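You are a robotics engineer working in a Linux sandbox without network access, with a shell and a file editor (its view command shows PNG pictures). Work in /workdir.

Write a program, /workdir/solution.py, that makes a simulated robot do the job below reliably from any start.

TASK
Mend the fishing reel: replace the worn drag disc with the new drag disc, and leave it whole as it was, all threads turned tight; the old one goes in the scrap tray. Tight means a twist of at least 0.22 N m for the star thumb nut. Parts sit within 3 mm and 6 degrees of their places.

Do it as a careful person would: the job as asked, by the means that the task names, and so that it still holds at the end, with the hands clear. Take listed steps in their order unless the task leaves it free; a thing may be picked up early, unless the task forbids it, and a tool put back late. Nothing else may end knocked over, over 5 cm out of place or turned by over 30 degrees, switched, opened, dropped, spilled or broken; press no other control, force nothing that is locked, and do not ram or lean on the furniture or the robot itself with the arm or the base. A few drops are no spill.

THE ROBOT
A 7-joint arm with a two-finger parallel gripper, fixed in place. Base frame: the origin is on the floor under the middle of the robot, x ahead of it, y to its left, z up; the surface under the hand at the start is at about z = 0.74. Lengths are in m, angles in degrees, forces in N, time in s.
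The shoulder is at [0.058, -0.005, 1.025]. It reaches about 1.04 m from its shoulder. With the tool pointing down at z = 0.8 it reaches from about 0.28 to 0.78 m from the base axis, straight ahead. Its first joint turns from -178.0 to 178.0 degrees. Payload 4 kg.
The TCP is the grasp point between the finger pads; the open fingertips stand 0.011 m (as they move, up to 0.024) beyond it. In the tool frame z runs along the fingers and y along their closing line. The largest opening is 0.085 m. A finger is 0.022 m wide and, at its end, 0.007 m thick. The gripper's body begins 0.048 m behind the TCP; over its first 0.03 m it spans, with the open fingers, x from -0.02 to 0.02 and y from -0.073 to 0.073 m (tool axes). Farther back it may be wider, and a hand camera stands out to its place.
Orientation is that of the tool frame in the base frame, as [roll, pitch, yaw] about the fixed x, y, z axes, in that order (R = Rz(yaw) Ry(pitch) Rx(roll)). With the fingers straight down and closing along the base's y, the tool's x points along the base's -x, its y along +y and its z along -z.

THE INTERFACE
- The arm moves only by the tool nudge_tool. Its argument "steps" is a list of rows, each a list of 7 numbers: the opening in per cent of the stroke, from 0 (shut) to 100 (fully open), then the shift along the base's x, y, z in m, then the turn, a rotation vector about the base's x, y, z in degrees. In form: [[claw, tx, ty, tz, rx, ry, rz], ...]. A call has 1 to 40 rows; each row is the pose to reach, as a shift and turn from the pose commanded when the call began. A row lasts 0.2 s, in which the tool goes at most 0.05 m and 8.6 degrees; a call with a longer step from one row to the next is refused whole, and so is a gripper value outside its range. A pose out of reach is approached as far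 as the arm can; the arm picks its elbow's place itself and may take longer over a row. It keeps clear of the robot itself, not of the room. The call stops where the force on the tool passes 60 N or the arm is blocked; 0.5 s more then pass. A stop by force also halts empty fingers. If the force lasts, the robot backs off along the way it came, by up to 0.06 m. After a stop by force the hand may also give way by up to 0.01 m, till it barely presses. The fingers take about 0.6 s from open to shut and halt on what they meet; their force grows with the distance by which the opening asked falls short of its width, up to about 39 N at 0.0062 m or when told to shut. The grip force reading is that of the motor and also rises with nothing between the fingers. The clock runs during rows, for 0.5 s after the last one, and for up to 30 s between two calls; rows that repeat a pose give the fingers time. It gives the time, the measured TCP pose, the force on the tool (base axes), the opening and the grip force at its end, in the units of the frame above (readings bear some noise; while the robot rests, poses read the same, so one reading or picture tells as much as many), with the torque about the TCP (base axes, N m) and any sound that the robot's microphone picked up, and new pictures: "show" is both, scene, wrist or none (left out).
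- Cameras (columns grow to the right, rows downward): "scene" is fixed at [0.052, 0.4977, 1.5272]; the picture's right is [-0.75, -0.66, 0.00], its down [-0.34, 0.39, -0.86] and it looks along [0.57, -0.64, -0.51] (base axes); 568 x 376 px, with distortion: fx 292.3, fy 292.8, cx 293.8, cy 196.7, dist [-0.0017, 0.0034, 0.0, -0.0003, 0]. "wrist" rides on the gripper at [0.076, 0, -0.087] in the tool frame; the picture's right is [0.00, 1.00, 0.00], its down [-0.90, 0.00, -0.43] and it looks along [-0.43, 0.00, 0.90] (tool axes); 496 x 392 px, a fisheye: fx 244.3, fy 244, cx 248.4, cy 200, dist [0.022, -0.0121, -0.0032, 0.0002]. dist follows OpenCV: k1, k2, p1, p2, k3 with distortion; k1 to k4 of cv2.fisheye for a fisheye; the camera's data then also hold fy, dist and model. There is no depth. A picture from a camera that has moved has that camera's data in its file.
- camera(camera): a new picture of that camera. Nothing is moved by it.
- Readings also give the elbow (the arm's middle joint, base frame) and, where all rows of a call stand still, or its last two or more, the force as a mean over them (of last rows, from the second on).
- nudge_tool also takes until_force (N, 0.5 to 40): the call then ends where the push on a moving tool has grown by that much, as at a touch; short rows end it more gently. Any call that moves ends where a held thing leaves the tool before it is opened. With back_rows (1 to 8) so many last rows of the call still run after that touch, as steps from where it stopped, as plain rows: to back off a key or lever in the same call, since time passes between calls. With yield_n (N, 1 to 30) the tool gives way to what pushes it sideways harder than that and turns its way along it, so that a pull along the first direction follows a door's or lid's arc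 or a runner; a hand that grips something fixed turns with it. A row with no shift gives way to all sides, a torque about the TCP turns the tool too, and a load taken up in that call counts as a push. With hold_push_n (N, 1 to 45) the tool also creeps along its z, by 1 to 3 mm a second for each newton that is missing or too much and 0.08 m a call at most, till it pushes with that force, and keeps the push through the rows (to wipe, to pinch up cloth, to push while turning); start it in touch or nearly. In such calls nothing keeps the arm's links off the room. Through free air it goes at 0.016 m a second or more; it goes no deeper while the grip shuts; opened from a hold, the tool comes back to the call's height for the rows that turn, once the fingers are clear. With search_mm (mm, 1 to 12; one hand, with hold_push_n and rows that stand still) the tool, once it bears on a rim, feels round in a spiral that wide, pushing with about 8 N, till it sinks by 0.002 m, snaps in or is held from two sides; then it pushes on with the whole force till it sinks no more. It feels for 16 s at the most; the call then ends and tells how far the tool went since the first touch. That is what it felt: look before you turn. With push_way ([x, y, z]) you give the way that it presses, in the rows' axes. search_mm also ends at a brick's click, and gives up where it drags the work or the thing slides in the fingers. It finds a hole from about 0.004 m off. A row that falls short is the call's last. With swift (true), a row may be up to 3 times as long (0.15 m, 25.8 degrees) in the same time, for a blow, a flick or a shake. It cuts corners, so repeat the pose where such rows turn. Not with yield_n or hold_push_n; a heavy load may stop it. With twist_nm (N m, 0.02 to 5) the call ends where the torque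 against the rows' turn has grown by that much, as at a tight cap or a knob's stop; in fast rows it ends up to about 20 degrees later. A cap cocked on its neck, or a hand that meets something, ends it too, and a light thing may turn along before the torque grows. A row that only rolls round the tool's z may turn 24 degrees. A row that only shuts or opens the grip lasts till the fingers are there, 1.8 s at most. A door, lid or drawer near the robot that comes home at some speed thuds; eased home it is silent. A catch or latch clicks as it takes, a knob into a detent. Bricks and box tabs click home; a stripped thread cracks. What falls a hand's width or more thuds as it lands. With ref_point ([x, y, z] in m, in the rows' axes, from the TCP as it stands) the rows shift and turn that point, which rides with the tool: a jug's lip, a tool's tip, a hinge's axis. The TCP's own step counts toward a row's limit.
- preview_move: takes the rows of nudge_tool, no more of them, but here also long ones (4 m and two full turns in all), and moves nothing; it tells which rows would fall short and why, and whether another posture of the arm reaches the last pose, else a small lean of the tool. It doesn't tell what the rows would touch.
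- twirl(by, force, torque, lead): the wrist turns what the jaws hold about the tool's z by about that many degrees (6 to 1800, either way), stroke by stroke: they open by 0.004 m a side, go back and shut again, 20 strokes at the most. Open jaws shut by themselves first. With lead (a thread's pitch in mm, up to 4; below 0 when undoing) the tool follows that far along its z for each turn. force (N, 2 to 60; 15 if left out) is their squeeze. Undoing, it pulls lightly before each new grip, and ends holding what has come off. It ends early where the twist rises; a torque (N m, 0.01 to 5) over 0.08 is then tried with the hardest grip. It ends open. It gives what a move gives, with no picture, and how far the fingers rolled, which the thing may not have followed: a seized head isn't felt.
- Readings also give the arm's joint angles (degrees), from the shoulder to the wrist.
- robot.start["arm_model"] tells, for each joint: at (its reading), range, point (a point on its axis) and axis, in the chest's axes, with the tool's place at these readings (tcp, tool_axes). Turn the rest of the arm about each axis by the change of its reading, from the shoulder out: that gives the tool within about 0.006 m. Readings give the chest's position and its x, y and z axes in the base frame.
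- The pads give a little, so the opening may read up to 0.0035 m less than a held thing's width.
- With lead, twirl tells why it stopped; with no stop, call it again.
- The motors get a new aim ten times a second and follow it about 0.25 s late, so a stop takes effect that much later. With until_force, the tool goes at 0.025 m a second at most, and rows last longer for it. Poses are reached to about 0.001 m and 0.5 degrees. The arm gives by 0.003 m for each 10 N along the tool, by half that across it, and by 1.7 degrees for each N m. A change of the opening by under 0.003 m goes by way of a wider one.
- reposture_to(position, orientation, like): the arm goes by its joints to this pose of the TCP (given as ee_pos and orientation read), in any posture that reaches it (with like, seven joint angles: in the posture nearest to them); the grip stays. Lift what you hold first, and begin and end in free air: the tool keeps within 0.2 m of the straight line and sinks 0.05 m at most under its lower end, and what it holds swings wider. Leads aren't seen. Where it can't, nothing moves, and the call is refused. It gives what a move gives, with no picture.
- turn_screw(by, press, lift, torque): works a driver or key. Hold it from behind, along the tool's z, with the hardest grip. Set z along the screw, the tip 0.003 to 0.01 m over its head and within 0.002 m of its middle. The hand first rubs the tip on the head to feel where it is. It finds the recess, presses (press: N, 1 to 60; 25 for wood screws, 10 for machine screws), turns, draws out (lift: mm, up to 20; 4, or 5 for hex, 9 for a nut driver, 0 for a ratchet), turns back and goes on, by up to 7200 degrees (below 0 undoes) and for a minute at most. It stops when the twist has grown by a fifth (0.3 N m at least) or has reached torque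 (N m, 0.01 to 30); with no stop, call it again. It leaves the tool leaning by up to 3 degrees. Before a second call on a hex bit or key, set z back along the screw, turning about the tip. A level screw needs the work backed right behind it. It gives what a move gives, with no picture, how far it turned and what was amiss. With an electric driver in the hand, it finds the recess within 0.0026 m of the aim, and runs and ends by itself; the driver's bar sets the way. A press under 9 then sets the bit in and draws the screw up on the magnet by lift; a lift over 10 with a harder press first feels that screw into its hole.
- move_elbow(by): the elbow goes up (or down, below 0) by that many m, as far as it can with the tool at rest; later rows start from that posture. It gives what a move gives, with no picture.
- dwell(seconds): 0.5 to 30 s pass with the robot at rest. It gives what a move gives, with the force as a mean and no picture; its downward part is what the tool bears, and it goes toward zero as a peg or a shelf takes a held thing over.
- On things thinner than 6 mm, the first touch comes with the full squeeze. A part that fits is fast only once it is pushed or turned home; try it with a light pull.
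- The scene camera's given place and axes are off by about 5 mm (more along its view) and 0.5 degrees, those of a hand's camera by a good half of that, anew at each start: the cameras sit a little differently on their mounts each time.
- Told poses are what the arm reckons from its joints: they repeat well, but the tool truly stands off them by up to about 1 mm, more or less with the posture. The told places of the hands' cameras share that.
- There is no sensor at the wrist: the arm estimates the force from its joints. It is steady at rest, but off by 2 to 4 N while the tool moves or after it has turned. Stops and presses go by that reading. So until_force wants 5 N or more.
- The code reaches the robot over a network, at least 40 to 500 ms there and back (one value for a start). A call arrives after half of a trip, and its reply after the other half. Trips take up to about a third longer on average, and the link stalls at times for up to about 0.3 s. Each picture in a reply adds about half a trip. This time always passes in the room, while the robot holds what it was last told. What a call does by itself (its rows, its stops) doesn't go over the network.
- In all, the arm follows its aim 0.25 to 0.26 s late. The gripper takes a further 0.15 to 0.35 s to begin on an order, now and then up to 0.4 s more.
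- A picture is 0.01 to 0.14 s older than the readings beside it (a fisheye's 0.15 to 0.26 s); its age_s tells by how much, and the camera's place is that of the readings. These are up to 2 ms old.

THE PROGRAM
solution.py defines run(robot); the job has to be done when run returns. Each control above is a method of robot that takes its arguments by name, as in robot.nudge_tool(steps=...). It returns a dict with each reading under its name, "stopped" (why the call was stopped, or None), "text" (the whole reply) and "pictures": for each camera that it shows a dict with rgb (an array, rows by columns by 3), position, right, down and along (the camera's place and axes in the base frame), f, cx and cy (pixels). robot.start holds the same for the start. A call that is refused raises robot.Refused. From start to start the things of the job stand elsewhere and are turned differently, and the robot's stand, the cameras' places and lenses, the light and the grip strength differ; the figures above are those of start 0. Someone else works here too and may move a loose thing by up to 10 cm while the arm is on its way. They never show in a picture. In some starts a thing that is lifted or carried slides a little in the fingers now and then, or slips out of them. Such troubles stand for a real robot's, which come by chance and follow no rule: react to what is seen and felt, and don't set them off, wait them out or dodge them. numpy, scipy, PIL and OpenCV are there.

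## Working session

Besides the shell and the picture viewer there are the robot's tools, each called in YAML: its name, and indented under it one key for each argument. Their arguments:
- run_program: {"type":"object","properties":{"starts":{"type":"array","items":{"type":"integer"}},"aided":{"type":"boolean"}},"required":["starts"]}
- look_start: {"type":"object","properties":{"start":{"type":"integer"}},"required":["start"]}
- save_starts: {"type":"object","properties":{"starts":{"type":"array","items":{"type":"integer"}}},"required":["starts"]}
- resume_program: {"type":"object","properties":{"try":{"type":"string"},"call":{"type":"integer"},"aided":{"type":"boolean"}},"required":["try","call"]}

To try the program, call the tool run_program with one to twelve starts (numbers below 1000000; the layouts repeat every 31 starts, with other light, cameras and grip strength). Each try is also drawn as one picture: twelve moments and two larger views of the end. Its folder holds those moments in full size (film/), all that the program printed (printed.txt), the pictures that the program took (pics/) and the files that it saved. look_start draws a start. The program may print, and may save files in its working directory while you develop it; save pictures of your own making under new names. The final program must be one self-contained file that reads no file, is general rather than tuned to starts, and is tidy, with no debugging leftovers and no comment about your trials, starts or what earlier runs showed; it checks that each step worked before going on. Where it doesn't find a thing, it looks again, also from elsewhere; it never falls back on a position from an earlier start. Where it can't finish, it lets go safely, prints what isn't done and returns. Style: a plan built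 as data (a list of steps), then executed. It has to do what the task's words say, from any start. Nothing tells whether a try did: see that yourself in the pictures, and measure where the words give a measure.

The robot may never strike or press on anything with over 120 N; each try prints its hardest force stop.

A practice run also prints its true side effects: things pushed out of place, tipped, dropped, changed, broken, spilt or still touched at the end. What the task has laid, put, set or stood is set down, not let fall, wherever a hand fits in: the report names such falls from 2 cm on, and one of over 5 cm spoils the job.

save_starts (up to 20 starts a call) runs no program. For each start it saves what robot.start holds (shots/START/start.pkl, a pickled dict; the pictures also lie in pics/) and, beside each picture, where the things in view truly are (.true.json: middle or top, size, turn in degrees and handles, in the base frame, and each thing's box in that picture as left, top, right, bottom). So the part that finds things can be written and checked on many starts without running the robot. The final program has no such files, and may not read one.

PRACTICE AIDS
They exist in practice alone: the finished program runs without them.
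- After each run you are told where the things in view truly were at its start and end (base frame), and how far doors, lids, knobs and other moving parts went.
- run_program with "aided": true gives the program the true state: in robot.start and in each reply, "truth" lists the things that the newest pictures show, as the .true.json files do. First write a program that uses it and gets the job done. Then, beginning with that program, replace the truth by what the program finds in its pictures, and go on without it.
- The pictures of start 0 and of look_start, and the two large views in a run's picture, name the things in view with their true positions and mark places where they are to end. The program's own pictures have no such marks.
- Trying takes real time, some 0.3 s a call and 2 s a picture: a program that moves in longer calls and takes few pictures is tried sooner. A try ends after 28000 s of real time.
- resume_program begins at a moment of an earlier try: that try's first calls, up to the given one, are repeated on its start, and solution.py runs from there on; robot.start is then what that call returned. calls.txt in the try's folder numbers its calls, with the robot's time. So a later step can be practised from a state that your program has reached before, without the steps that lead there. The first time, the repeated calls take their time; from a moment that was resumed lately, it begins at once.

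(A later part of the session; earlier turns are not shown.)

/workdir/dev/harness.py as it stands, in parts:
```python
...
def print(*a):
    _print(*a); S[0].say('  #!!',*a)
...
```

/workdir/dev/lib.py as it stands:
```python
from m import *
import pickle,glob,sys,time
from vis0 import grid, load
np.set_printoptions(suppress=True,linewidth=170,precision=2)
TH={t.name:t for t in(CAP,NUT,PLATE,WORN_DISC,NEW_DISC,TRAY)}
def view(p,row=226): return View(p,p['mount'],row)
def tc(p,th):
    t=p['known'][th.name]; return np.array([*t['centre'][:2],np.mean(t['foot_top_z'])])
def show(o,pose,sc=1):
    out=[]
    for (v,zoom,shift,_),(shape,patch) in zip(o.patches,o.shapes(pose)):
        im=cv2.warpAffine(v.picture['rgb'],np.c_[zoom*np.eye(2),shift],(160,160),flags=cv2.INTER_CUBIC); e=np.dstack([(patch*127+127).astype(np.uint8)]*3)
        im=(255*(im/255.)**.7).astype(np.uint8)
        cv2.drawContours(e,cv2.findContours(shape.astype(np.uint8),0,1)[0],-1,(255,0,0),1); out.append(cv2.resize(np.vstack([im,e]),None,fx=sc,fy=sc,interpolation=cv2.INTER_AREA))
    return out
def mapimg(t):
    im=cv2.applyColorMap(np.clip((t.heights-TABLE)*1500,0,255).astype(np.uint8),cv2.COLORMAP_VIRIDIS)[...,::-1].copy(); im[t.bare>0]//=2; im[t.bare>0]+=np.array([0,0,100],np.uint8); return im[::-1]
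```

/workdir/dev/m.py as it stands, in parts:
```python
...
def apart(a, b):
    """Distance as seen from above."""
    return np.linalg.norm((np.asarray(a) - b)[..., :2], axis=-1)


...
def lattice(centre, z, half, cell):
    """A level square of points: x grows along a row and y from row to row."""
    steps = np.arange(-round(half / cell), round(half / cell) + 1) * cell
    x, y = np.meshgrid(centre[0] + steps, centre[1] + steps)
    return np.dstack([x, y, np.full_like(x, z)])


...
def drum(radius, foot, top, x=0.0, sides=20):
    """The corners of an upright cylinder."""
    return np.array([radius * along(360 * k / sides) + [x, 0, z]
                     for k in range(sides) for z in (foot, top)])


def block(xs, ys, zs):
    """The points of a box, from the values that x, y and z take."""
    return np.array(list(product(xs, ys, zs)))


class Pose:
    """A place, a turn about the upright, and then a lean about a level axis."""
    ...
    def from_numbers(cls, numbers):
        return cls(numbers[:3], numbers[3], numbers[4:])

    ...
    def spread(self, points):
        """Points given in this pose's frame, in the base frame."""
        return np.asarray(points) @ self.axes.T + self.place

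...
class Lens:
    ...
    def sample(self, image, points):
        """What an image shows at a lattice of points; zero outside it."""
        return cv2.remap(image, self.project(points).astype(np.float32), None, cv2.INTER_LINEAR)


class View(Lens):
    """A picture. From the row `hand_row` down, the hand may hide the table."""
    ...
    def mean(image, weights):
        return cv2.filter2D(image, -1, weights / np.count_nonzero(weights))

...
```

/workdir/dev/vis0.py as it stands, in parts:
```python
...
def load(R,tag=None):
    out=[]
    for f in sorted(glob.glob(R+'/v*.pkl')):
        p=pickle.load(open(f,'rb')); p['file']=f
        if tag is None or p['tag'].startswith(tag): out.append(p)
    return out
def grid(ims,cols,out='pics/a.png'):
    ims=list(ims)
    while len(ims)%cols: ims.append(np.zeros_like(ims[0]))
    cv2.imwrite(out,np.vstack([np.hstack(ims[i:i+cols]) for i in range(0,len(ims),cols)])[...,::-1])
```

run_program:
  starts: [8,9,10,12,14,31,33,36]
  aided: true

```text
start 8: the program ran to its end; ended at 231 s after 126 calls; force stops 0; side effects: none; picture: runs/024_start8/film.png
truly, at the start (base frame, m): reel spool middle [0.23, 0.61, 0.799], turned 0.0 degrees; new drag disc middle [0.217, 0.421, 0.744], turned -95.0 degrees; pressure plate middle [0.23, 0.61, 0.826], turned 0.0 degrees; star thumb nut middle [0.23, 0.61, 0.839], turned 0.0 degrees; spindle cap middle [0.23, 0.61, 0.856], turned 0.0 degrees; worn drag disc middle [0.23, 0.61, 0.815], turned 0.0 degrees; reel scrap top [0.448, 0.684, 0.744], turned -5.0 degrees
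truly, at the end (base frame, m): reel spool middle [0.23, 0.61, 0.799], turned 0.0 degrees; new drag disc middle [0.217, 0.421, 0.744], turned -95.0 degrees; pressure plate middle [0.23, 0.61, 0.826], turned 0.0 degrees; star thumb nut middle [0.23, 0.61, 0.839], turned 0.0 degrees; spindle cap middle [0.116, 0.481, 0.747], turned 174.0 degrees; worn drag disc middle [0.23, 0.61, 0.815], turned 0.0 degrees; reel scrap top [0.448, 0.684, 0.744], turned -5.0 degrees
Trouble in the step 'play': the arm did not arrive (out of reach)
Trouble in the step 'play': the arm did not arrive (out of reach)
Trouble in the step 'play': the arm did not arrive (out of reach)
Trouble in the step 'play': the arm did not arrive (out of reach)
Trouble in the step 'play': the arm did not arrive (out of reach)
Trouble in the step 'play': the arm did not arrive (out of reach)
Trouble in the step 'play': the arm did not arrive (out of reach)
Trouble in the step 'play': the arm did not arrive (out of reach)
Not done: play
cpu 9 calls 126 clock 231.3

start 9: the program ran to its end; ended at 998 s after 581 calls; force stops 0; side effects: none; picture: runs/024_start9/film.png
truly, at the start (base frame, m): reel spool middle [0.558, 0.375, 0.799], turned -45.0 degrees; new drag disc middle [0.452, 0.445, 0.744], turned 173.0 degrees; pressure plate middle [0.558, 0.375, 0.826], turned -45.0 degrees; star thumb nut middle [0.558, 0.375, 0.839], turned -45.0 degrees; spindle cap middle [0.558, 0.375, 0.856], turned -45.0 degrees; worn drag disc middle [0.558, 0.375, 0.815], turned -45.0 degrees; reel scrap top [0.712, 0.208, 0.744], turned -8.0 degrees
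truly, at the end (base frame, m): reel spool middle [0.558, 0.375, 0.799], turned -45.0 degrees; new drag disc middle [0.452, 0.445, 0.744], turned 173.0 degrees; pressure plate middle [0.558, 0.375, 0.826], turned -45.0 degrees; star thumb nut middle [0.558, 0.375, 0.839], turned -45.0 degrees; spindle cap middle [0.443, 0.268, 0.748], turned -106.0 degrees; worn drag disc middle [0.558, 0.375, 0.815], turned -45.0 degrees; reel scrap top [0.714, 0.209, 0.744], turned -7.0 degrees; scrap tray middle [0.714, 0.209, 0.751], turned -7.0 degrees; reel leaflet middle [0.801, 0.445, 0.873], turned -39.0 degrees
CAP [11.63 31.41  0.5 ] 0
CAP [40.23 14.27  1.  ] 86
the fingers met something on their way to the spindle cap
CAP [40.28 14.04  1.  ] 86
CAP [-41.99   3.77   0.5 ] 180
Trouble in the step 'play': the arm did not arrive (out of reach)
CAP [17.29 24.08  1.  ] 90
CAP [ 0.45 18.75  0.5 ] 90
Trouble in the step 'play': the arm did not arrive (out of reach)
CAP [27.29 18.39  1.  ] 90
CAP [17.88  9.31  0.5 ] 90
Trouble in the step 'play': the arm did not arrive (out of reach)
CAP [24.73  4.03  1.  ] 90
CAP [27.67 -1.74  1.  ] 86
Trouble in the step 'play': the arm did not arrive (out of reach)
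CAP [29.43 -1.63  0.5 ] 0
CAP [19.86 -9.13  0.5 ] 0
Trouble in the step 'play': the arm did not arrive (out of reach)
CAP [36.38 -3.57  2.  ] 134
CAP [16.37 28.87  0.5 ] 0
Trouble in the step 'play': the arm did not arrive (out of reach)
CAP [38.68 -8.3   1.  ] 90
CAP [19.39 -5.32  0.5 ] 180
Trouble in the step 'play': the arm did not arrive (out of reach)
CAP [ 26.92 -31.     1.  ] 90
the fingers met something on their way to the spindle cap
CAP [ 27.5 -31.1   1. ] 90
the fingers met something on their way to the spindle cap
CAP [ 27.28 -30.82   1.  ] 90
CAP [ 16.76 -17.13   1.  ] 86
Trouble in the step 'play': the arm did not arrive (out of reach)
Not done: play
cpu 46 calls 581 clock 997.5

start 10: the program ran to its end; ended at 301 s after 196 calls; force stops 0; side effects: none; picture: runs/024_start10/film.png
truly, at the start (base frame, m): reel spool middle [0.56, -0.23, 0.799], turned -90.0 degrees; new drag disc middle [0.395, -0.3, 0.744], turned -51.0 degrees; pressure plate middle [0.56, -0.23, 0.826], turned -90.0 degrees; star thumb nut middle [0.56, -0.23, 0.839], turned -90.0 degrees; spindle cap middle [0.56, -0.23, 0.856], turned -90.0 degrees; worn drag disc middle [0.56, -0.23, 0.815], turned -90.0 degrees; reel scrap top [0.513, -0.417, 0.744], turned -87.0 degrees; scrap tray middle [0.513, -0.417, 0.751], turned -87.0 degrees
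truly, at the end (base frame, m): reel spool middle [0.56, -0.23, 0.799], turned -90.0 degrees; new drag disc middle [0.395, -0.3, 0.744], turned -51.0 degrees; pressure plate middle [0.56, -0.23, 0.826], turned -90.0 degrees; star thumb nut middle [0.56, -0.23, 0.839], turned -90.0 degrees; spindle cap middle [0.538, -0.454, 0.752], turned 33.0 degrees; worn drag disc middle [0.56, -0.23, 0.815], turned -90.0 degrees; reel scrap top [0.513, -0.416, 0.744], turned -86.0 degrees; scrap tray middle [0.513, -0.416, 0.751], turned -86.0 degrees; reel leaflet middle [0.852, -0.281, 0.873], turned -74.0 degrees
CAP [35.91 25.9   1.  ] 86
there was no room to grip the spindle cap
CAP [38.87 22.18  1.  ] 90
the fingers met something on their way to the spindle cap
CAP [39.09 21.67  1.  ] 90
the fingers met something on their way to the spindle cap
CAP [39.25 22.29  1.  ] 90
the fingers met something on their way to the spindle cap
CAP [38.76 22.56  1.  ] 90
the fingers met something on their way to the spindle cap
CAP [39.7  22.05  1.  ] 90
the fingers met something on their way to the spindle cap
CAP [39.15 21.88  1.  ] 90
the fingers met something on their way to the spindle cap
The reel is mended, and the worn disc lies in the scrap tray.
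cpu 18 calls 196 clock 300.5

start 12: the program ran to its end; ended at 365 s after 223 calls; force stops 0; side effects: reel cap is still touched; picture: runs/024_start12/film.png
truly, at the start (base frame, m): reel spool middle [0.61, -0.08, 0.799], turned -90.0 degrees; new drag disc middle [0.504, -0.025, 0.744], turned 15.0 degrees; pressure plate middle [0.61, -0.08, 0.826], turned -90.0 degrees; star thumb nut middle [0.61, -0.08, 0.839], turned -90.0 degrees; spindle cap middle [0.61, -0.08, 0.856], turned -90.0 degrees; worn drag disc middle [0.61, -0.08, 0.815], turned -90.0 degrees; reel scrap top [0.465, -0.199, 0.744], turned -105.0 degrees; scrap tray middle [0.465, -0.199, 0.751], turned -105.0 degrees
truly, at the end (base frame, m): reel spool middle [0.61, -0.08, 0.799], turned -90.0 degrees; new drag disc middle [0.504, -0.025, 0.744], turned 15.0 degrees; pressure plate middle [0.61, -0.08, 0.826], turned -90.0 degrees; star thumb nut middle [0.61, -0.08, 0.839], turned -90.0 degrees; spindle cap middle [0.488, -0.175, 0.877], turned -20.0 degrees; worn drag disc middle [0.61, -0.08, 0.815], turned -90.0 degrees; reel scrap top [0.465, -0.198, 0.744], turned -105.0 degrees; scrap tray middle [0.465, -0.198, 0.751], turned -105.0 degrees; reel leaflet middle [0.844, -0.043, 0.873], turned -90.0 degrees
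CAP [-8.9  33.29  0.5 ] 90
CAP [-29.43  -3.03   1.  ] 86
CAP [-46.09 -21.94   0.5 ] 0
there was no room to grip the spindle cap
CAP [-25.36 -11.13   1.  ] 86
CAP [-24.64  32.26   0.5 ] 90
CAP [-11.14  28.05   0.5 ] 90
CAP [ 27.73 -16.6    0.5 ] 90
The reel is mended, and the worn disc lies in the scrap tray.
cpu 20 calls 223 clock 365.0

start 14: the program ran to its end; ended at 362 s after 209 calls; force stops 0; side effects: none; picture: runs/024_start14/film.png
truly, at the start (base frame, m): reel spool middle [0.558, 0.375, 0.799], turned -45.0 degrees; new drag disc middle [0.376, 0.468, 0.744], turned 4.0 degrees; pressure plate middle [0.558, 0.375, 0.826], turned -45.0 degrees; star thumb nut middle [0.558, 0.375, 0.839], turned -45.0 degrees; spindle cap middle [0.558, 0.375, 0.856], turned -45.0 degrees; worn drag disc middle [0.558, 0.375, 0.815], turned -45.0 degrees; reel scrap top [0.574, 0.175, 0.744], turned -71.0 degrees; scrap tray middle [0.574, 0.175, 0.751], turned -71.0 degrees
truly, at the end (base frame, m): reel spool middle [0.558, 0.375, 0.799], turned -45.0 degrees; new drag disc middle [0.376, 0.468, 0.744], turned 4.0 degrees; pressure plate middle [0.558, 0.375, 0.826], turned -45.0 degrees; star thumb nut middle [0.558, 0.375, 0.839], turned -45.0 degrees; spindle cap middle [0.569, 0.134, 0.751], turned -57.0 degrees; worn drag disc middle [0.558, 0.375, 0.815], turned -45.0 degrees; reel scrap top [0.575, 0.175, 0.744], turned -71.0 degrees; scrap tray middle [0.575, 0.175, 0.751], turned -71.0 degrees
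CAP [ 42.28 -35.91   1.  ] 86
there was no room to grip the spindle cap
CAP [ 36.58 -20.76   0.5 ] 180
the fingers met something on their way to the spindle cap
CAP [ 36.82 -19.68   0.5 ] 180
the fingers met something on their way to the spindle cap
CAP [ 36.69 -20.28   0.5 ] 180
the fingers met something on their way to the spindle cap
CAP [ 36.44 -20.59   0.5 ] 180
the fingers met something on their way to the spindle cap
CAP [ 37.24 -20.21   0.5 ] 180
the fingers met something on their way to the spindle cap
CAP [-37.3   19.84   0.5 ] 180
the fingers met something on their way to the spindle cap
The reel is mended, and the worn disc lies in the scrap tray.
cpu 23 calls 209 clock 361.3

start 31: the program ran to its end; ended at 349 s after 226 calls; force stops 0; side effects: none; picture: runs/024_start31/film.png
truly, at the start (base frame, m): reel spool middle [0.61, -0.08, 0.799], turned -90.0 degrees; new drag disc middle [0.483, 0.136, 0.744], turned -70.0 degrees; pressure plate middle [0.61, -0.08, 0.826], turned -90.0 degrees; star thumb nut middle [0.61, -0.08, 0.839], turned -90.0 degrees; spindle cap middle [0.61, -0.08, 0.856], turned -90.0 degrees; worn drag disc middle [0.61, -0.08, 0.815], turned -90.0 degrees; reel scrap top [0.624, -0.277, 0.744], turned -81.0 degrees
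truly, at the end (base frame, m): reel spool middle [0.61, -0.08, 0.799], turned -90.0 degrees; new drag disc middle [0.483, 0.136, 0.744], turned -70.0 degrees; pressure plate middle [0.61, -0.08, 0.826], turned -90.0 degrees; star thumb nut middle [0.61, -0.08, 0.839], turned -90.0 degrees; spindle cap middle [0.653, -0.257, 0.752], turned -49.0 degrees; worn drag disc middle [0.61, -0.08, 0.815], turned -90.0 degrees; reel scrap top [0.624, -0.278, 0.744], turned -81.0 degrees; scrap tray middle [0.624, -0.278, 0.751], turned -81.0 degrees; reel leaflet middle [0.912, -0.214, 0.873], turned -89.0 degrees
CAP [-25.28 -16.95   0.5 ] 0
CAP [15.96 14.11  0.5 ] 0
CAP [ 27.73 -13.63   1.  ] 86
CAP [-20.27  31.25   1.  ] 90
the fingers missed the spindle cap
CAP [-19.44  30.86   1.  ] 90
the fingers missed the spindle cap
CAP [-19.87  30.46   1.  ] 90
the fingers missed the spindle cap
CAP [-18.29  30.93   1.  ] 90
the fingers missed the spindle cap
The reel is mended, and the worn disc lies in the scrap tray.
cpu 16 calls 226 clock 348.5

start 33: the program ran to its end; ended at 417 s after 250 calls; force stops 0; side effects: reel cap is still touched; picture: runs/024_start33/film.png
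truly, at the start (base frame, m): reel spool middle [0.594, 0.34, 0.799], turned -45.0 degrees; new drag disc middle [0.537, 0.486, 0.744], turned -51.0 degrees; pressure plate middle [0.594, 0.34, 0.826], turned -45.0 degrees; star thumb nut middle [0.594, 0.34, 0.839], turned -45.0 degrees; spindle cap middle [0.594, 0.34, 0.856], turned -45.0 degrees; worn drag disc middle [0.594, 0.34, 0.815], turned -45.0 degrees; reel scrap top [0.626, 0.179, 0.744], turned -43.0 degrees; coil pin middle [0.254, 0.615, 0.768], turned -45.0 degrees; coil rest middle [0.286, 0.647, 0.761], turned -45.0 degrees; mosquito coil middle [0.311, 0.672, 0.778], turned -45.0 degrees
truly, at the end (base frame, m): reel spool middle [0.594, 0.34, 0.799], turned -45.0 degrees; new drag disc middle [0.537, 0.486, 0.744], turned -51.0 degrees; pressure plate middle [0.594, 0.34, 0.826], turned -45.0 degrees; star thumb nut middle [0.594, 0.34, 0.839], turned -45.0 degrees; spindle cap middle [0.619, 0.197, 0.877], turned 15.0 degrees; worn drag disc middle [0.594, 0.34, 0.815], turned -45.0 degrees; reel scrap top [0.625, 0.178, 0.744], turned -42.0 degrees; scrap tray middle [0.625, 0.178, 0.751], turned -42.0 degrees; reel leaflet middle [0.85, 0.442, 0.873], turned -40.0 degrees
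CAP [ 22.29 -12.69   0.5 ] 0
CAP [18.55 12.02  2.  ] 134
the fingers missed the spindle cap
CAP [25.53 11.87  1.  ] 90
CAP [-43.6  -14.01   1.  ] 90
the fingers missed the spindle cap
CAP [-39.69 -14.37   0.5 ] 90
CAP [-32.62  -5.46   2.5 ] 135
CAP [-17.84  10.87   0.5 ] 90
The reel is mended, and the worn disc lies in the scrap tray.
cpu 19 calls 250 clock 416.6

start 36: the program ran to its end; ended at 398 s after 225 calls; force stops 0; side effects: reel cap is still touched; picture: runs/024_start36/film.png
truly, at the start (base frame, m): reel spool middle [0.558, 0.446, 0.799], turned -45.0 degrees; new drag disc middle [0.332, 0.456, 0.744], turned 139.0 degrees; pressure plate middle [0.558, 0.446, 0.826], turned -45.0 degrees; star thumb nut middle [0.558, 0.446, 0.839], turned -45.0 degrees; spindle cap middle [0.558, 0.446, 0.856], turned -45.0 degrees; worn drag disc middle [0.558, 0.446, 0.815], turned -45.0 degrees; reel scrap top [0.554, 0.249, 0.744], turned -66.0 degrees
truly, at the end (base frame, m): reel spool middle [0.558, 0.446, 0.799], turned -45.0 degrees; new drag disc middle [0.332, 0.456, 0.744], turned 139.0 degrees; pressure plate middle [0.558, 0.446, 0.826], turned -45.0 degrees; star thumb nut middle [0.558, 0.446, 0.839], turned -45.0 degrees; spindle cap middle [0.583, 0.261, 0.878], turned -150.0 degrees; worn drag disc middle [0.558, 0.446, 0.815], turned -45.0 degrees; reel scrap top [0.554, 0.251, 0.744], turned -66.0 degrees; scrap tray middle [0.554, 0.251, 0.751], turned -66.0 degrees; reel leaflet middle [0.718, 0.685, 0.873], turned -46.0 degrees
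CAP [-20.26   6.69   0.5 ] 0
CAP [15.26 -6.92  0.5 ] 0
CAP [-22.42  28.54   0.5 ] 0
CAP [13.72 14.96  0.5 ] 0
CAP [  7.12 -22.73   1.  ] 90
CAP [-30.29  28.09   0.5 ] 0
CAP [ 2.39 29.81  1.  ] 90
The reel is mended, and the worn disc lies in the scrap tray.
cpu 16 calls 225 clock 398.3
```

```bash
cd /workdir && for s in 14 10 31; do echo == $s; grep -B1 -A0 "CAP \[\|# grasp\|pick_up>pick_up.*stopped\|close_on" runs/024_start$s/log.txt | grep "CAP \[\|# grasp\|stopped\|close_on" | cut -c1-170 | head -16;  grep "found scrap" runs/024_start$s/log.txt | head -4; done; cat > dev/t26.py <<'EOF'
from lib import *
ims=[]
for f in sorted(glob.glob('runs/024_*/tray*.pkl')):
    d=pickle.load(open(f,'rb'))
    if len(ims) and apart(d['cap'],last)<.003: continue
    last=d['cap']
    tray=Pose.from_numbers(d['tray'])
    pts=tray.spread(lattice((0,0),0.001,0.065,0.0007))[18:-18]
    v=View(d['pics'][len(ims)%3],d['mount'],226); ims.append(v.sample(v.rgb,pts).astype(np.uint8))
grid(ims,7)
EOF
python3 dev/t26.py
```

```text
== 14
  # grasp spindle cap [559.12 374.73 875.5  225.19   0.     0.  ] pitch 0.0 True 0.016
60 pick_up>close_on [0.5588, 0.3752, 0.8753] [179.9, 0.1, 45.0] F [1.0, 2.2, 0.2] T -0.07 g 0.0159 j 21 57 -40 57 34 76 -10 
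  #!! CAP [ 42.28 -35.91   1.  ] 86
  #!! CAP [ 36.58 -20.76   0.5 ] 180
  # grasp spindle cap [569.  134.  770.5 285.    0.    0. ] pitch 0.0 True 0.008
  # grasp spindle cap [569.  134.  770.5 285.    0.    0. ] pitch 0.0 True 0.008
  #!! CAP [ 36.82 -19.68   0.5 ] 180
  # grasp spindle cap [569.  134.  770.5 300.    0.    0. ] pitch 0.0 True 0.008
  # grasp spindle cap [569.  134.  770.5 300.    0.    0. ] pitch 0.0 True 0.008
  #!! CAP [ 36.69 -20.28   0.5 ] 180
  # grasp spindle cap [569.  134.  770.5 300.    0.    0. ] pitch 0.0 True 0.008
  # grasp spindle cap [569.  134.  770.5 300.    0.    0. ] pitch 0.0 True 0.008
  #!! CAP [ 36.44 -20.59   0.5 ] 180
  # grasp spindle cap [569.  134.  770.5 285.    0.    0. ] pitch 0.0 True 0.008
  # grasp spindle cap [569.  134.  770.5 285.    0.    0. ] pitch 0.0 True 0.008
  #!! CAP [ 37.24 -20.21   0.5 ] 180
  # found scrap tray at [575.72 175.56 751.  ] tilt 0 err [1.72 0.56 0.  ] true tilt 0 dyaw 1
  # found scrap tray at [576.47 175.56 751.  ] tilt 0 err [2.47 0.56 0.  ] true tilt 0 dyaw 0
  # found scrap tray at [576.22 175.44 751.  ] tilt 0 err [2.22 0.44 0.  ] true tilt 0 dyaw 1
  # found scrap tray at [575.85 175.19 751.  ] tilt 0 err [1.85 0.19 0.  ] true tilt 0 dyaw 0
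== 10
  # grasp spindle cap [ 559.2  -231.27  875.5   179.8     0.      0.  ] pitch 0.0 True 0.016
57 pick_up>close_on [0.5598, -0.2304, 0.8756] [-179.9, 0.1, 0.2] F [-1.0, 1.0, 0.0] T -0.05 g 0.016 j -40 45 -28 78 22 63 9 
  #!! CAP [35.91 25.9   1.  ] 86
  #!! CAP [38.87 22.18  1.  ] 90
  # grasp spindle cap [ 531.  -446.8  770.5  300.     0.     0. ] pitch 0.0 False 0.008
  #!! CAP [39.09 21.67  1.  ] 90
  # grasp spindle cap [ 531.  -447.8  770.5  300.     0.     0. ] pitch 0.0 False 0.008
  #!! CAP [39.25 22.29  1.  ] 90
  # grasp spindle cap [ 533.45 -447.2   770.5   285.      0.      0.  ] pitch 0.0 False 0.008
  #!! CAP [38.76 22.56  1.  ] 90
  # grasp spindle cap [ 536.  -453.   770.5   90.     0.     0. ] pitch 0.0 True 0.008
  # grasp spindle cap [ 536.  -453.   770.5   90.     0.     0. ] pitch 0.0 True 0.008
  #!! CAP [39.7  22.05  1.  ] 90
  # grasp spindle cap [ 534.  -448.8  770.5  300.     0.     0. ] pitch 0.0 False 0.008
  #!! CAP [39.15 21.88  1.  ] 90
  # grasp spindle cap [ 535.  -448.8  770.5  300.     0.     0. ] pitch 0.0 False 0.008
  # found scrap tray at [ 512.95 -418.14  751.  ] tilt 0 err [-0.05 -1.14  0.  ] true tilt 0 dyaw 0
  # found scrap tray at [ 513.07 -417.64  751.  ] tilt 0 err [ 0.07 -0.64  0.  ] true tilt 0 dyaw 0
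  # found scrap tray at [ 509.95 -414.27  751.  ] tilt 0 err [-0.05 -0.27  0.  ] true tilt 0 dyaw 0
  # found scrap tray at [ 510.45 -415.02  751.  ] tilt 0 err [ 0.45 -1.02  0.  ] true tilt 0 dyaw 0
== 31
  # grasp spindle cap [609.77 -80.38 875.5  180.19   0.     0.  ] pitch 0.0 True 0.016
56 pick_up>close_on [0.6099, -0.0801, 0.8755] [180.0, 0.1, 0.4] F [-0.4, 1.2, 1.2] T 0.11 g 0.0159 j 9 45 33 78 -25 65 27 
  #!! CAP [-25.28 -16.95   0.5 ] 0
  # grasp spindle cap [ 604.  -255.   770.5    0.     0.     0. ] pitch 0.0 True 0.008
  # grasp spindle cap [ 604.  -255.   770.5    0.     0.     0. ] pitch 0.0 True 0.008
81 pick_up>close_on [0.6046, -0.2548, 0.771] [-179.7, 0.1, 179.9] F [0.2, 0.5, 0.5] T -0.05 g 0.0159 j 1 67 61 72 -58 72 -121 
  #!! CAP [15.96 14.11  0.5 ] 0
  # grasp spindle cap [ 641.  -291.   770.5    0.     0.     0. ] pitch 0.0 True 0.016
  # grasp spindle cap [ 641.  -291.   770.5    0.     0.     0. ] pitch 0.0 True 0.016
108 pick_up>close_on [0.6407, -0.2914, 0.7702] [-180.0, -0.1, 179.9] F [0.0, -0.4, -0.3] T -0.07 g 0.0159 j -5 72 61 57 -58 78 -126 
  #!! CAP [ 27.73 -13.63   1.  ] 86
  # grasp spindle cap [ 616.  -307.   770.5  300.     0.     0. ] pitch 0.0 True 0.008
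  # grasp spindle cap [ 616.  -307.   770.5  300.     0.     0. ] pitch 0.0 True 0.008
134 pick_up>close_on [0.6162, -0.3072, 0.7701] [179.8, -0.1, 120.0] F [-0.7, 0.9, -1.1] T 0.14 g 0.0159 j -24 60 11 61 -11 60 155 
  #!! CAP [-20.27  31.25   1.  ] 90
  # grasp spindle cap [ 646.  -252.   770.5    0.     0.     0. ] pitch 0.0 False 0.016
  # found scrap tray at [ 624.52 -277.12  751.  ] tilt 0 err [ 0.52 -0.12  0.  ] true tilt 0 dyaw 0
  # found scrap tray at [ 624.77 -277.25  751.  ] tilt 0 err [ 0.77 -0.25  0.  ] true tilt 0 dyaw 0
  # found scrap tray at [ 624.52 -277.5   751.  ] tilt 0 err [ 0.52 -0.5   0.  ] true tilt 0 dyaw 0
  # found scrap tray at [ 624.77 -277.37  751.  ] tilt 0 err [ 0.77 -0.37  0.  ] true tilt 0 dyaw 1
```

View /workdir/pics/a.png

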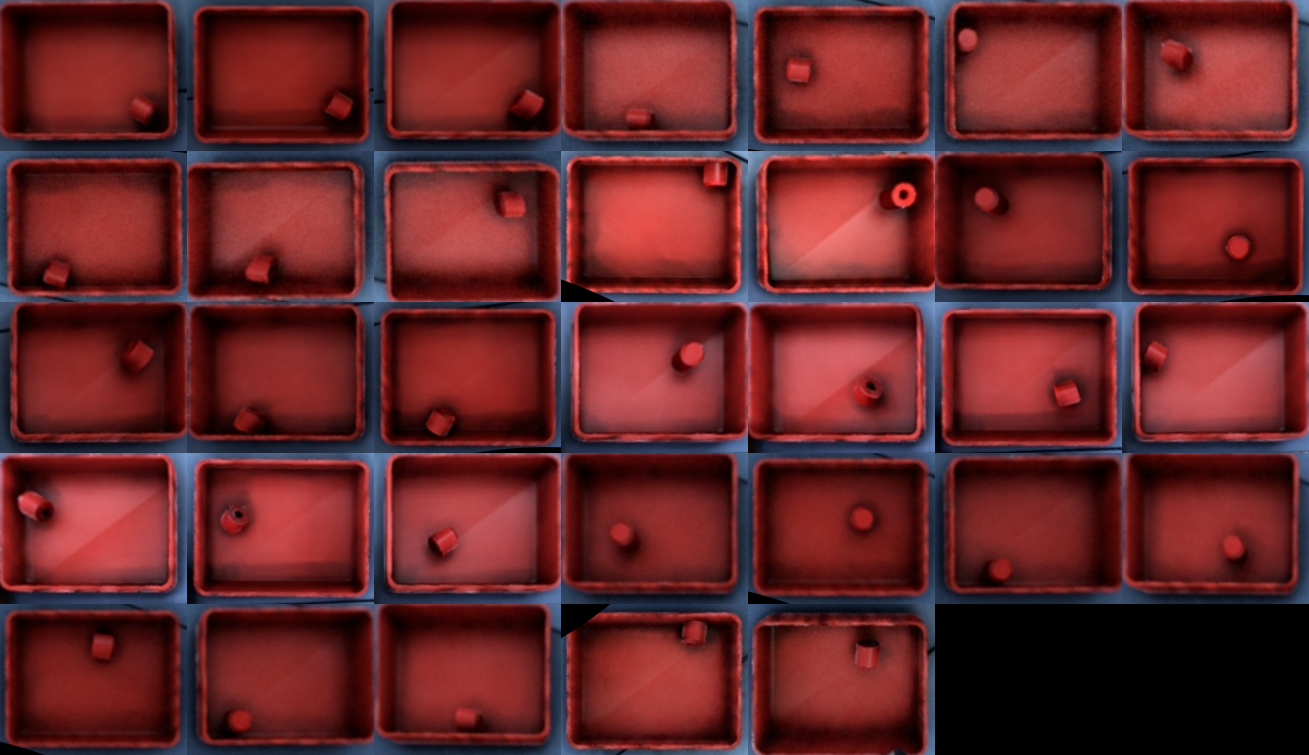

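```bash
cd /workdir && for s in 14 10 31 9; do echo == $s; grep "CAP \[\|pick_up .*stopped\|close_on\|drag_clear" runs/024_start$s/log.txt | cut -c1-120 | head -18; done; cat > dev/t27.py <<'EOF'
from lib import *
def det(views,tray,z,ri,ro,q):
    mid=tray.spread(block(np.arange(-.046,.047,.001),np.arange(-.034,.035,.001),(z,)))
    def red(r): return np.mean([v.sample(np.log(v.rgb[...,0]+8),mid[:,None]+drum(r,0,0)) for v in views],axis=0)
    return mid,np.percentile(red(ri)-red(ro),q,axis=1)
D=[pickle.load(open(f,'rb')) for f in sorted(glob.glob('runs/024_*/tray*.pkl'))]
for d in D: d['v']=[View(p,d['mount'],226) for p in d['pics']]
for z,ri,ro,q in product((.003,.007),(.005,),(.0095,.011),(15,30,50)):
    E=[];S=[];F=[]
    for d in D:
        mid,s=det(d['v'],Pose.from_numbers(d['tray']),z,ri,ro,q); E.append(apart(mid[s.argmax()],d['cap'])*1000); S.append(s.max()); F.append(s[apart(mid,d['cap'])>.012].max())
    print(z,ri,ro,q,'err',np.sort(E)[[len(E)//2,-3,-2,-1]],'score',np.sort(S)[:3],'false',np.sort(F)[-3:])
EOF
python3 dev/t27.py
```

```text
== 14
60 pick_up>close_on [0.5588, 0.3752, 0.8753] [179.9, 0.1, 45.0] F [1.0, 2.2, 0.2] T -0.07 g 0.0159 j 21 57 -40 57 34 76 
  #!! CAP [ 42.28 -35.91   1.  ] 86
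78 drag_clear>travel [0.5082, 0.2204, 0.8959] [179.9, 0.0, 45.2] F [-0.6, 0.2, -1.9] T 0.05 g 0.0851 j 0 42 -44 88 32 64
79 drag_clear>travel [0.5601, 0.1272, 0.8945] [180.0, -0.3, 105.4] F [-0.9, -0.1, -1.3] T 0.01 g 0.0 j -17 50 -60 84 44 
80 drag_clear>travel [0.5597, 0.1278, 0.795] [-179.9, -0.2, 105.2] F [0.9, -1.2, -0.7] T 0.11 g 0.0 j -15 58 -54 89 52 6
81 drag_clear>feel [0.5603, 0.1282, 0.7838] [180.0, -0.2, 105.2] F [-0.4, 0.7, 1.3] T -0.06 g 0.0 j -14 59 -53 90 52 59 
82 choose_grasp>drag_clear [0.56, 0.1272, 0.7835] [180.0, -0.2, 105.2] F [-0.3, 1.2, 2.5] T -0.2 g 0.0 j -14 58 -53 90 5
83 choose_grasp>drag_clear [0.5772, 0.1456, 0.7826] [180.0, -0.2, 105.2] F [-0.5, -1.4, -0.8] T 0.06 g 0.0 j -12 60 -53 
84 drag_clear>rise [0.5774, 0.1456, 0.8947] [180.0, -0.2, 105.2] F [0.7, -1.3, -1.6] T 0.03 g 0.0 j -13 52 -59 79 44 74 
  #!! CAP [ 36.58 -20.76   0.5 ] 180
102 play>pick_up [0.569, 0.1345, 0.7798] [-180.0, -0.1, 104.9] F [0.1, 1.3, -0.1] T -0.11 g 0.0241 j -13 60 -53 88 53 60
  #!! CAP [ 36.82 -19.68   0.5 ] 180
123 play>pick_up [0.5687, 0.1342, 0.7797] [-179.9, -0.2, 119.8] F [-0.9, -0.1, 1.0] T 0.18 g 0.0244 j -14 61 -55 87 55 6
  #!! CAP [ 36.69 -20.28   0.5 ] 180
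144 play>pick_up [0.5692, 0.1342, 0.7798] [-180.0, -0.2, 120.0] F [-1.4, -1.8, 1.1] T 0.07 g 0.0244 j -14 61 -55 87 54 6
  #!! CAP [ 36.44 -20.59   0.5 ] 180
165 play>pick_up [0.5689, 0.1348, 0.7795] [-179.9, 0.0, 105.3] F [-1.4, 0.3, 0.5] T 0.05 g 0.0244 j -13 60 -52 87 52 60 
  #!! CAP [ 37.24 -20.21   0.5 ] 180
== 10
57 pick_up>close_on [0.5598, -0.2304, 0.8756] [-179.9, 0.1, 0.2] F [-1.0, 1.0, 0.0] T -0.05 g 0.016 j -40 45 -28 78 22 6
  #!! CAP [35.91 25.9   1.  ] 86
75 drag_clear>travel [0.4975, -0.338, 0.8946] [180.0, -0.1, -0.3] F [0.2, -1.1, -0.5] T 0.13 g 0.0848 j -53 44 -29 76 21
76 drag_clear>travel [0.541, -0.4516, 0.8942] [-179.7, 0.0, 0.3] F [1.9, -0.3, -1.0] T 0.16 g 0.0 j -52 59 -28 42 24 82 
77 drag_clear>travel [0.5411, -0.4519, 0.7952] [179.7, 0.1, -0.2] F [-0.8, -0.1, -1.7] T 0.03 g 0.0 j -52 64 -26 51 25 7
78 drag_clear>feel [0.5412, -0.4527, 0.7839] [-179.9, -0.1, -0.3] F [2.4, -0.9, 2.1] T -0.04 g 0.0 j -52 65 -25 51 24 69
79 choose_grasp>drag_clear [0.5407, -0.4528, 0.7838] [-180.0, -0.2, -0.3] F [2.0, -2.5, 3.3] T 0.02 g 0.0 j -52 65 -25 5
80 choose_grasp>drag_clear [0.5193, -0.4395, 0.7857] [-180.0, -0.3, -0.3] F [0.1, -0.2, 4.7] T -0.13 g 0.0 j -54 61 -25 
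81 drag_clear>rise [0.5192, -0.4395, 0.8947] [-179.9, -0.1, -0.3] F [1.1, 0.9, 0.3] T 0.01 g 0.0 j -54 55 -26 52 21 77 3
  #!! CAP [38.87 22.18  1.  ] 90
97 play>pick_up [0.5317, -0.4471, 0.7797] [179.9, 0.2, 120.0] F [-0.4, 0.9, -0.3] T 0.12 g 0.0235 j -60 69 -48 54 47 72 
  #!! CAP [39.09 21.67  1.  ] 90
116 play>pick_up [0.5316, -0.4482, 0.7798] [179.8, 0.0, 119.9] F [-3.0, -0.1, -0.5] T 0.19 g 0.0235 j -61 70 -50 54 49 7
  #!! CAP [39.25 22.29  1.  ] 90
135 play>pick_up [0.534, -0.447, 0.78] [179.9, 0.0, 105.0] F [0.7, 0.5, -0.9] T 0.02 g 0.0235 j -60 70 -50 54 48 73 126 
  #!! CAP [38.76 22.56  1.  ] 90
156 play>pick_up [0.5362, -0.4537, 0.7803] [180.0, -0.1, -90.1] F [0.2, -0.5, 1.3] T -0.12 g 0.0245 j -48 63 -12 52 12 6
  #!! CAP [39.7  22.05  1.  ] 90
== 31
56 pick_up>close_on [0.6099, -0.0801, 0.8755] [180.0, 0.1, 0.4] F [-0.4, 1.2, 1.2] T 0.11 g 0.0159 j 9 45 33 78 -25 65 2
  #!! CAP [-25.28 -16.95   0.5 ] 0
81 pick_up>close_on [0.6046, -0.2548, 0.771] [-179.7, 0.1, 179.9] F [0.2, 0.5, 0.5] T -0.05 g 0.0159 j 1 67 61 72 -58 72
  #!! CAP [15.96 14.11  0.5 ] 0
108 pick_up>close_on [0.6407, -0.2914, 0.7702] [-180.0, -0.1, 179.9] F [0.0, -0.4, -0.3] T -0.07 g 0.0159 j -5 72 61 57 
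  #!! CAP [ 27.73 -13.63   1.  ] 86
134 pick_up>close_on [0.6162, -0.3072, 0.7701] [179.8, -0.1, 120.0] F [-0.7, 0.9, -1.1] T 0.14 g 0.0159 j -24 60 11 61 -
  #!! CAP [-20.27  31.25   1.  ] 90
158 pick_up>close_on [0.6458, -0.2517, 0.7711] [180.0, 0.1, -179.9] F [-0.3, -0.3, -0.5] T -0.06 g 0.0205 j 1 72 66 61 -
159 close_on>release [0.6457, -0.2518, 0.7711] [180.0, 0.1, -179.9] F [-0.2, -0.4, -0.4] T -0.1 g 0.0321 j 1 72 66 61 -6
160 close_on>release [0.6456, -0.2518, 0.791] [-179.9, 0.2, -179.9] F [0.0, -0.2, -2.9] T -0.17 g 0.0321 j 1 71 66 61 -6
  #!! CAP [-19.44  30.86   1.  ] 90
180 pick_up>close_on [0.646, -0.253, 0.7707] [179.9, -0.1, 179.9] F [-0.6, 0.8, -1.0] T -0.01 g 0.0205 j 1 73 68 61 -64 
181 close_on>release [0.646, -0.253, 0.7707] [179.9, -0.1, 179.9] F [-0.6, 1.0, -1.1] T 0.03 g 0.0321 j 1 73 68 61 -64 8
182 close_on>release [0.6466, -0.2533, 0.7909] [-180.0, 0.0, 179.9] F [-0.9, 1.2, -1.6] T -0.13 g 0.0321 j 1 72 69 60 -6
  #!! CAP [-19.87  30.46   1.  ] 90
202 pick_up>close_on [0.6458, -0.254, 0.7702] [-180.0, 0.3, -179.8] F [1.4, -1.0, -0.2] T -0.02 g 0.0205 j 1 74 71 61 -6
203 close_on>release [0.6458, -0.254, 0.7702] [-180.0, 0.3, -179.8] F [1.6, -0.6, -0.2] T 0.03 g 0.0321 j 1 74 71 61 -67
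== 9
78 pick_up>close_on [0.558, 0.3759, 0.8753] [-179.9, 0.1, 45.0] F [-0.2, -0.5, -0.9] T 0.19 g 0.016 j 33 52 -10 58 8 71 
  #!! CAP [11.63 31.41  0.5 ] 0
101 pick_up>close_on [0.7228, 0.2211, 0.7664] [179.6, -70.2, 75.4] F [-0.7, 0.0, 1.1] T -0.14 g 0.0156 j -30 91 -58 67 -
  #!! CAP [40.23 14.27  1.  ] 86
123 play>pick_up [0.7439, 0.2196, 0.7803] [179.9, 20.0, 164.8] F [-1.4, 0.4, 1.5] T 0.03 g 0.032 j 14 62 -20 61 41 49 11
  #!! CAP [40.28 14.04  1.  ] 86
143 pick_up>close_on [0.7484, 0.2205, 0.771] [179.9, 19.9, 165.0] F [-0.2, -1.5, -0.5] T 0.2 g 0.0191 j 14 63 -21 60 41 
  #!! CAP [-41.99   3.77   0.5 ] 180
166 pick_up>close_on [0.7411, 0.2053, 0.7685] [180.0, -60.1, -14.9] F [0.7, 1.1, 1.8] T -0.09 g 0.016 j 66 81 60 94 5 -7
  #!! CAP [17.29 24.08  1.  ] 90
192 pick_up>close_on [0.6939, 0.1888, 0.7701] [179.9, 0.0, -90.0] F [-0.8, 1.4, 2.3] T 0.19 g 0.0148 j 25 64 22 52 -21 6
  #!! CAP [ 0.45 18.75  0.5 ] 90
217 pick_up>close_on [0.7123, 0.1914, 0.7708] [-180.0, 0.0, -105.2] F [0.1, 0.0, -0.7] T 0.12 g 0.0152 j 25 68 27 45 -26
  #!! CAP [27.29 18.39  1.  ] 90
243 pick_up>close_on [0.6847, 0.1961, 0.7707] [179.8, 0.0, -89.8] F [-1.6, 0.0, 0.0] T 0.01 g 0.0152 j 28 64 28 54 -27 6
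  #!! CAP [17.88  9.31  0.5 ] 90
268 pick_up>close_on [0.6953, 0.2038, 0.7705] [-179.6, -0.2, 164.9] F [-2.2, -0.5, -1.0] T -0.05 g 0.0195 j 13 66 -13 48
  #!! CAP [24.73  4.03  1.  ] 90
0.003 0.005 0.0095 15 err [1.89 3.25 3.63 3.65] score [0.24 0.25 0.26] false [0.06 0.06 0.08]
0.003 0.005 0.0095 30 err [1.88 3.29 4.36 4.36] score [0.3  0.32 0.32] false [0.12 0.12 0.14]
0.003 0.005 0.0095 50 err [2.41 4.36 4.38 4.42] score [0.37 0.38 0.38] false [0.28 0.28 0.29]
0.003 0.005 0.011 15 err [2.06 3.42 4.14 4.26] score [0.15 0.19 0.27] false [0.07 0.07 0.07]
0.003 0.005 0.011 30 err [2.33 4.04 4.19 4.27] score [0.22 0.29 0.3 ] false [0.16 0.17 0.18]
0.003 0.005 0.011 50 err [2.06 4.36 4.36 4.38] score [0.34 0.4  0.41] false [0.34 0.36 0.37]
0.007 0.005 0.0095 15 err [1.13 2.66 2.8  2.97] score [0.17 0.25 0.26] false [0.05 0.06 0.11]
0.007 0.005 0.0095 30 err [1.43 2.8  2.93 3.07] score [0.26 0.3  0.37] false [0.11 0.12 0.14]
0.007 0.005 0.0095 50 err [1.87 3.57 3.93 4.06] score [0.39 0.41 0.47] false [0.24 0.24 0.25]
0.007 0.005 0.011 15 err [1.54 3.12 3.14 3.42] score [0.15 0.18 0.22] false [0.08 0.08 0.1 ]
0.007 0.005 0.011 30 err [1.93 3.29 3.31 3.64] score [0.2  0.31 0.31] false [0.15 0.15 0.16]
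0.007 0.005 0.011 50 err [1.89 3.44 3.64 4.38] score [0.34 0.39 0.46] false [0.28 0.3  0.32]
```

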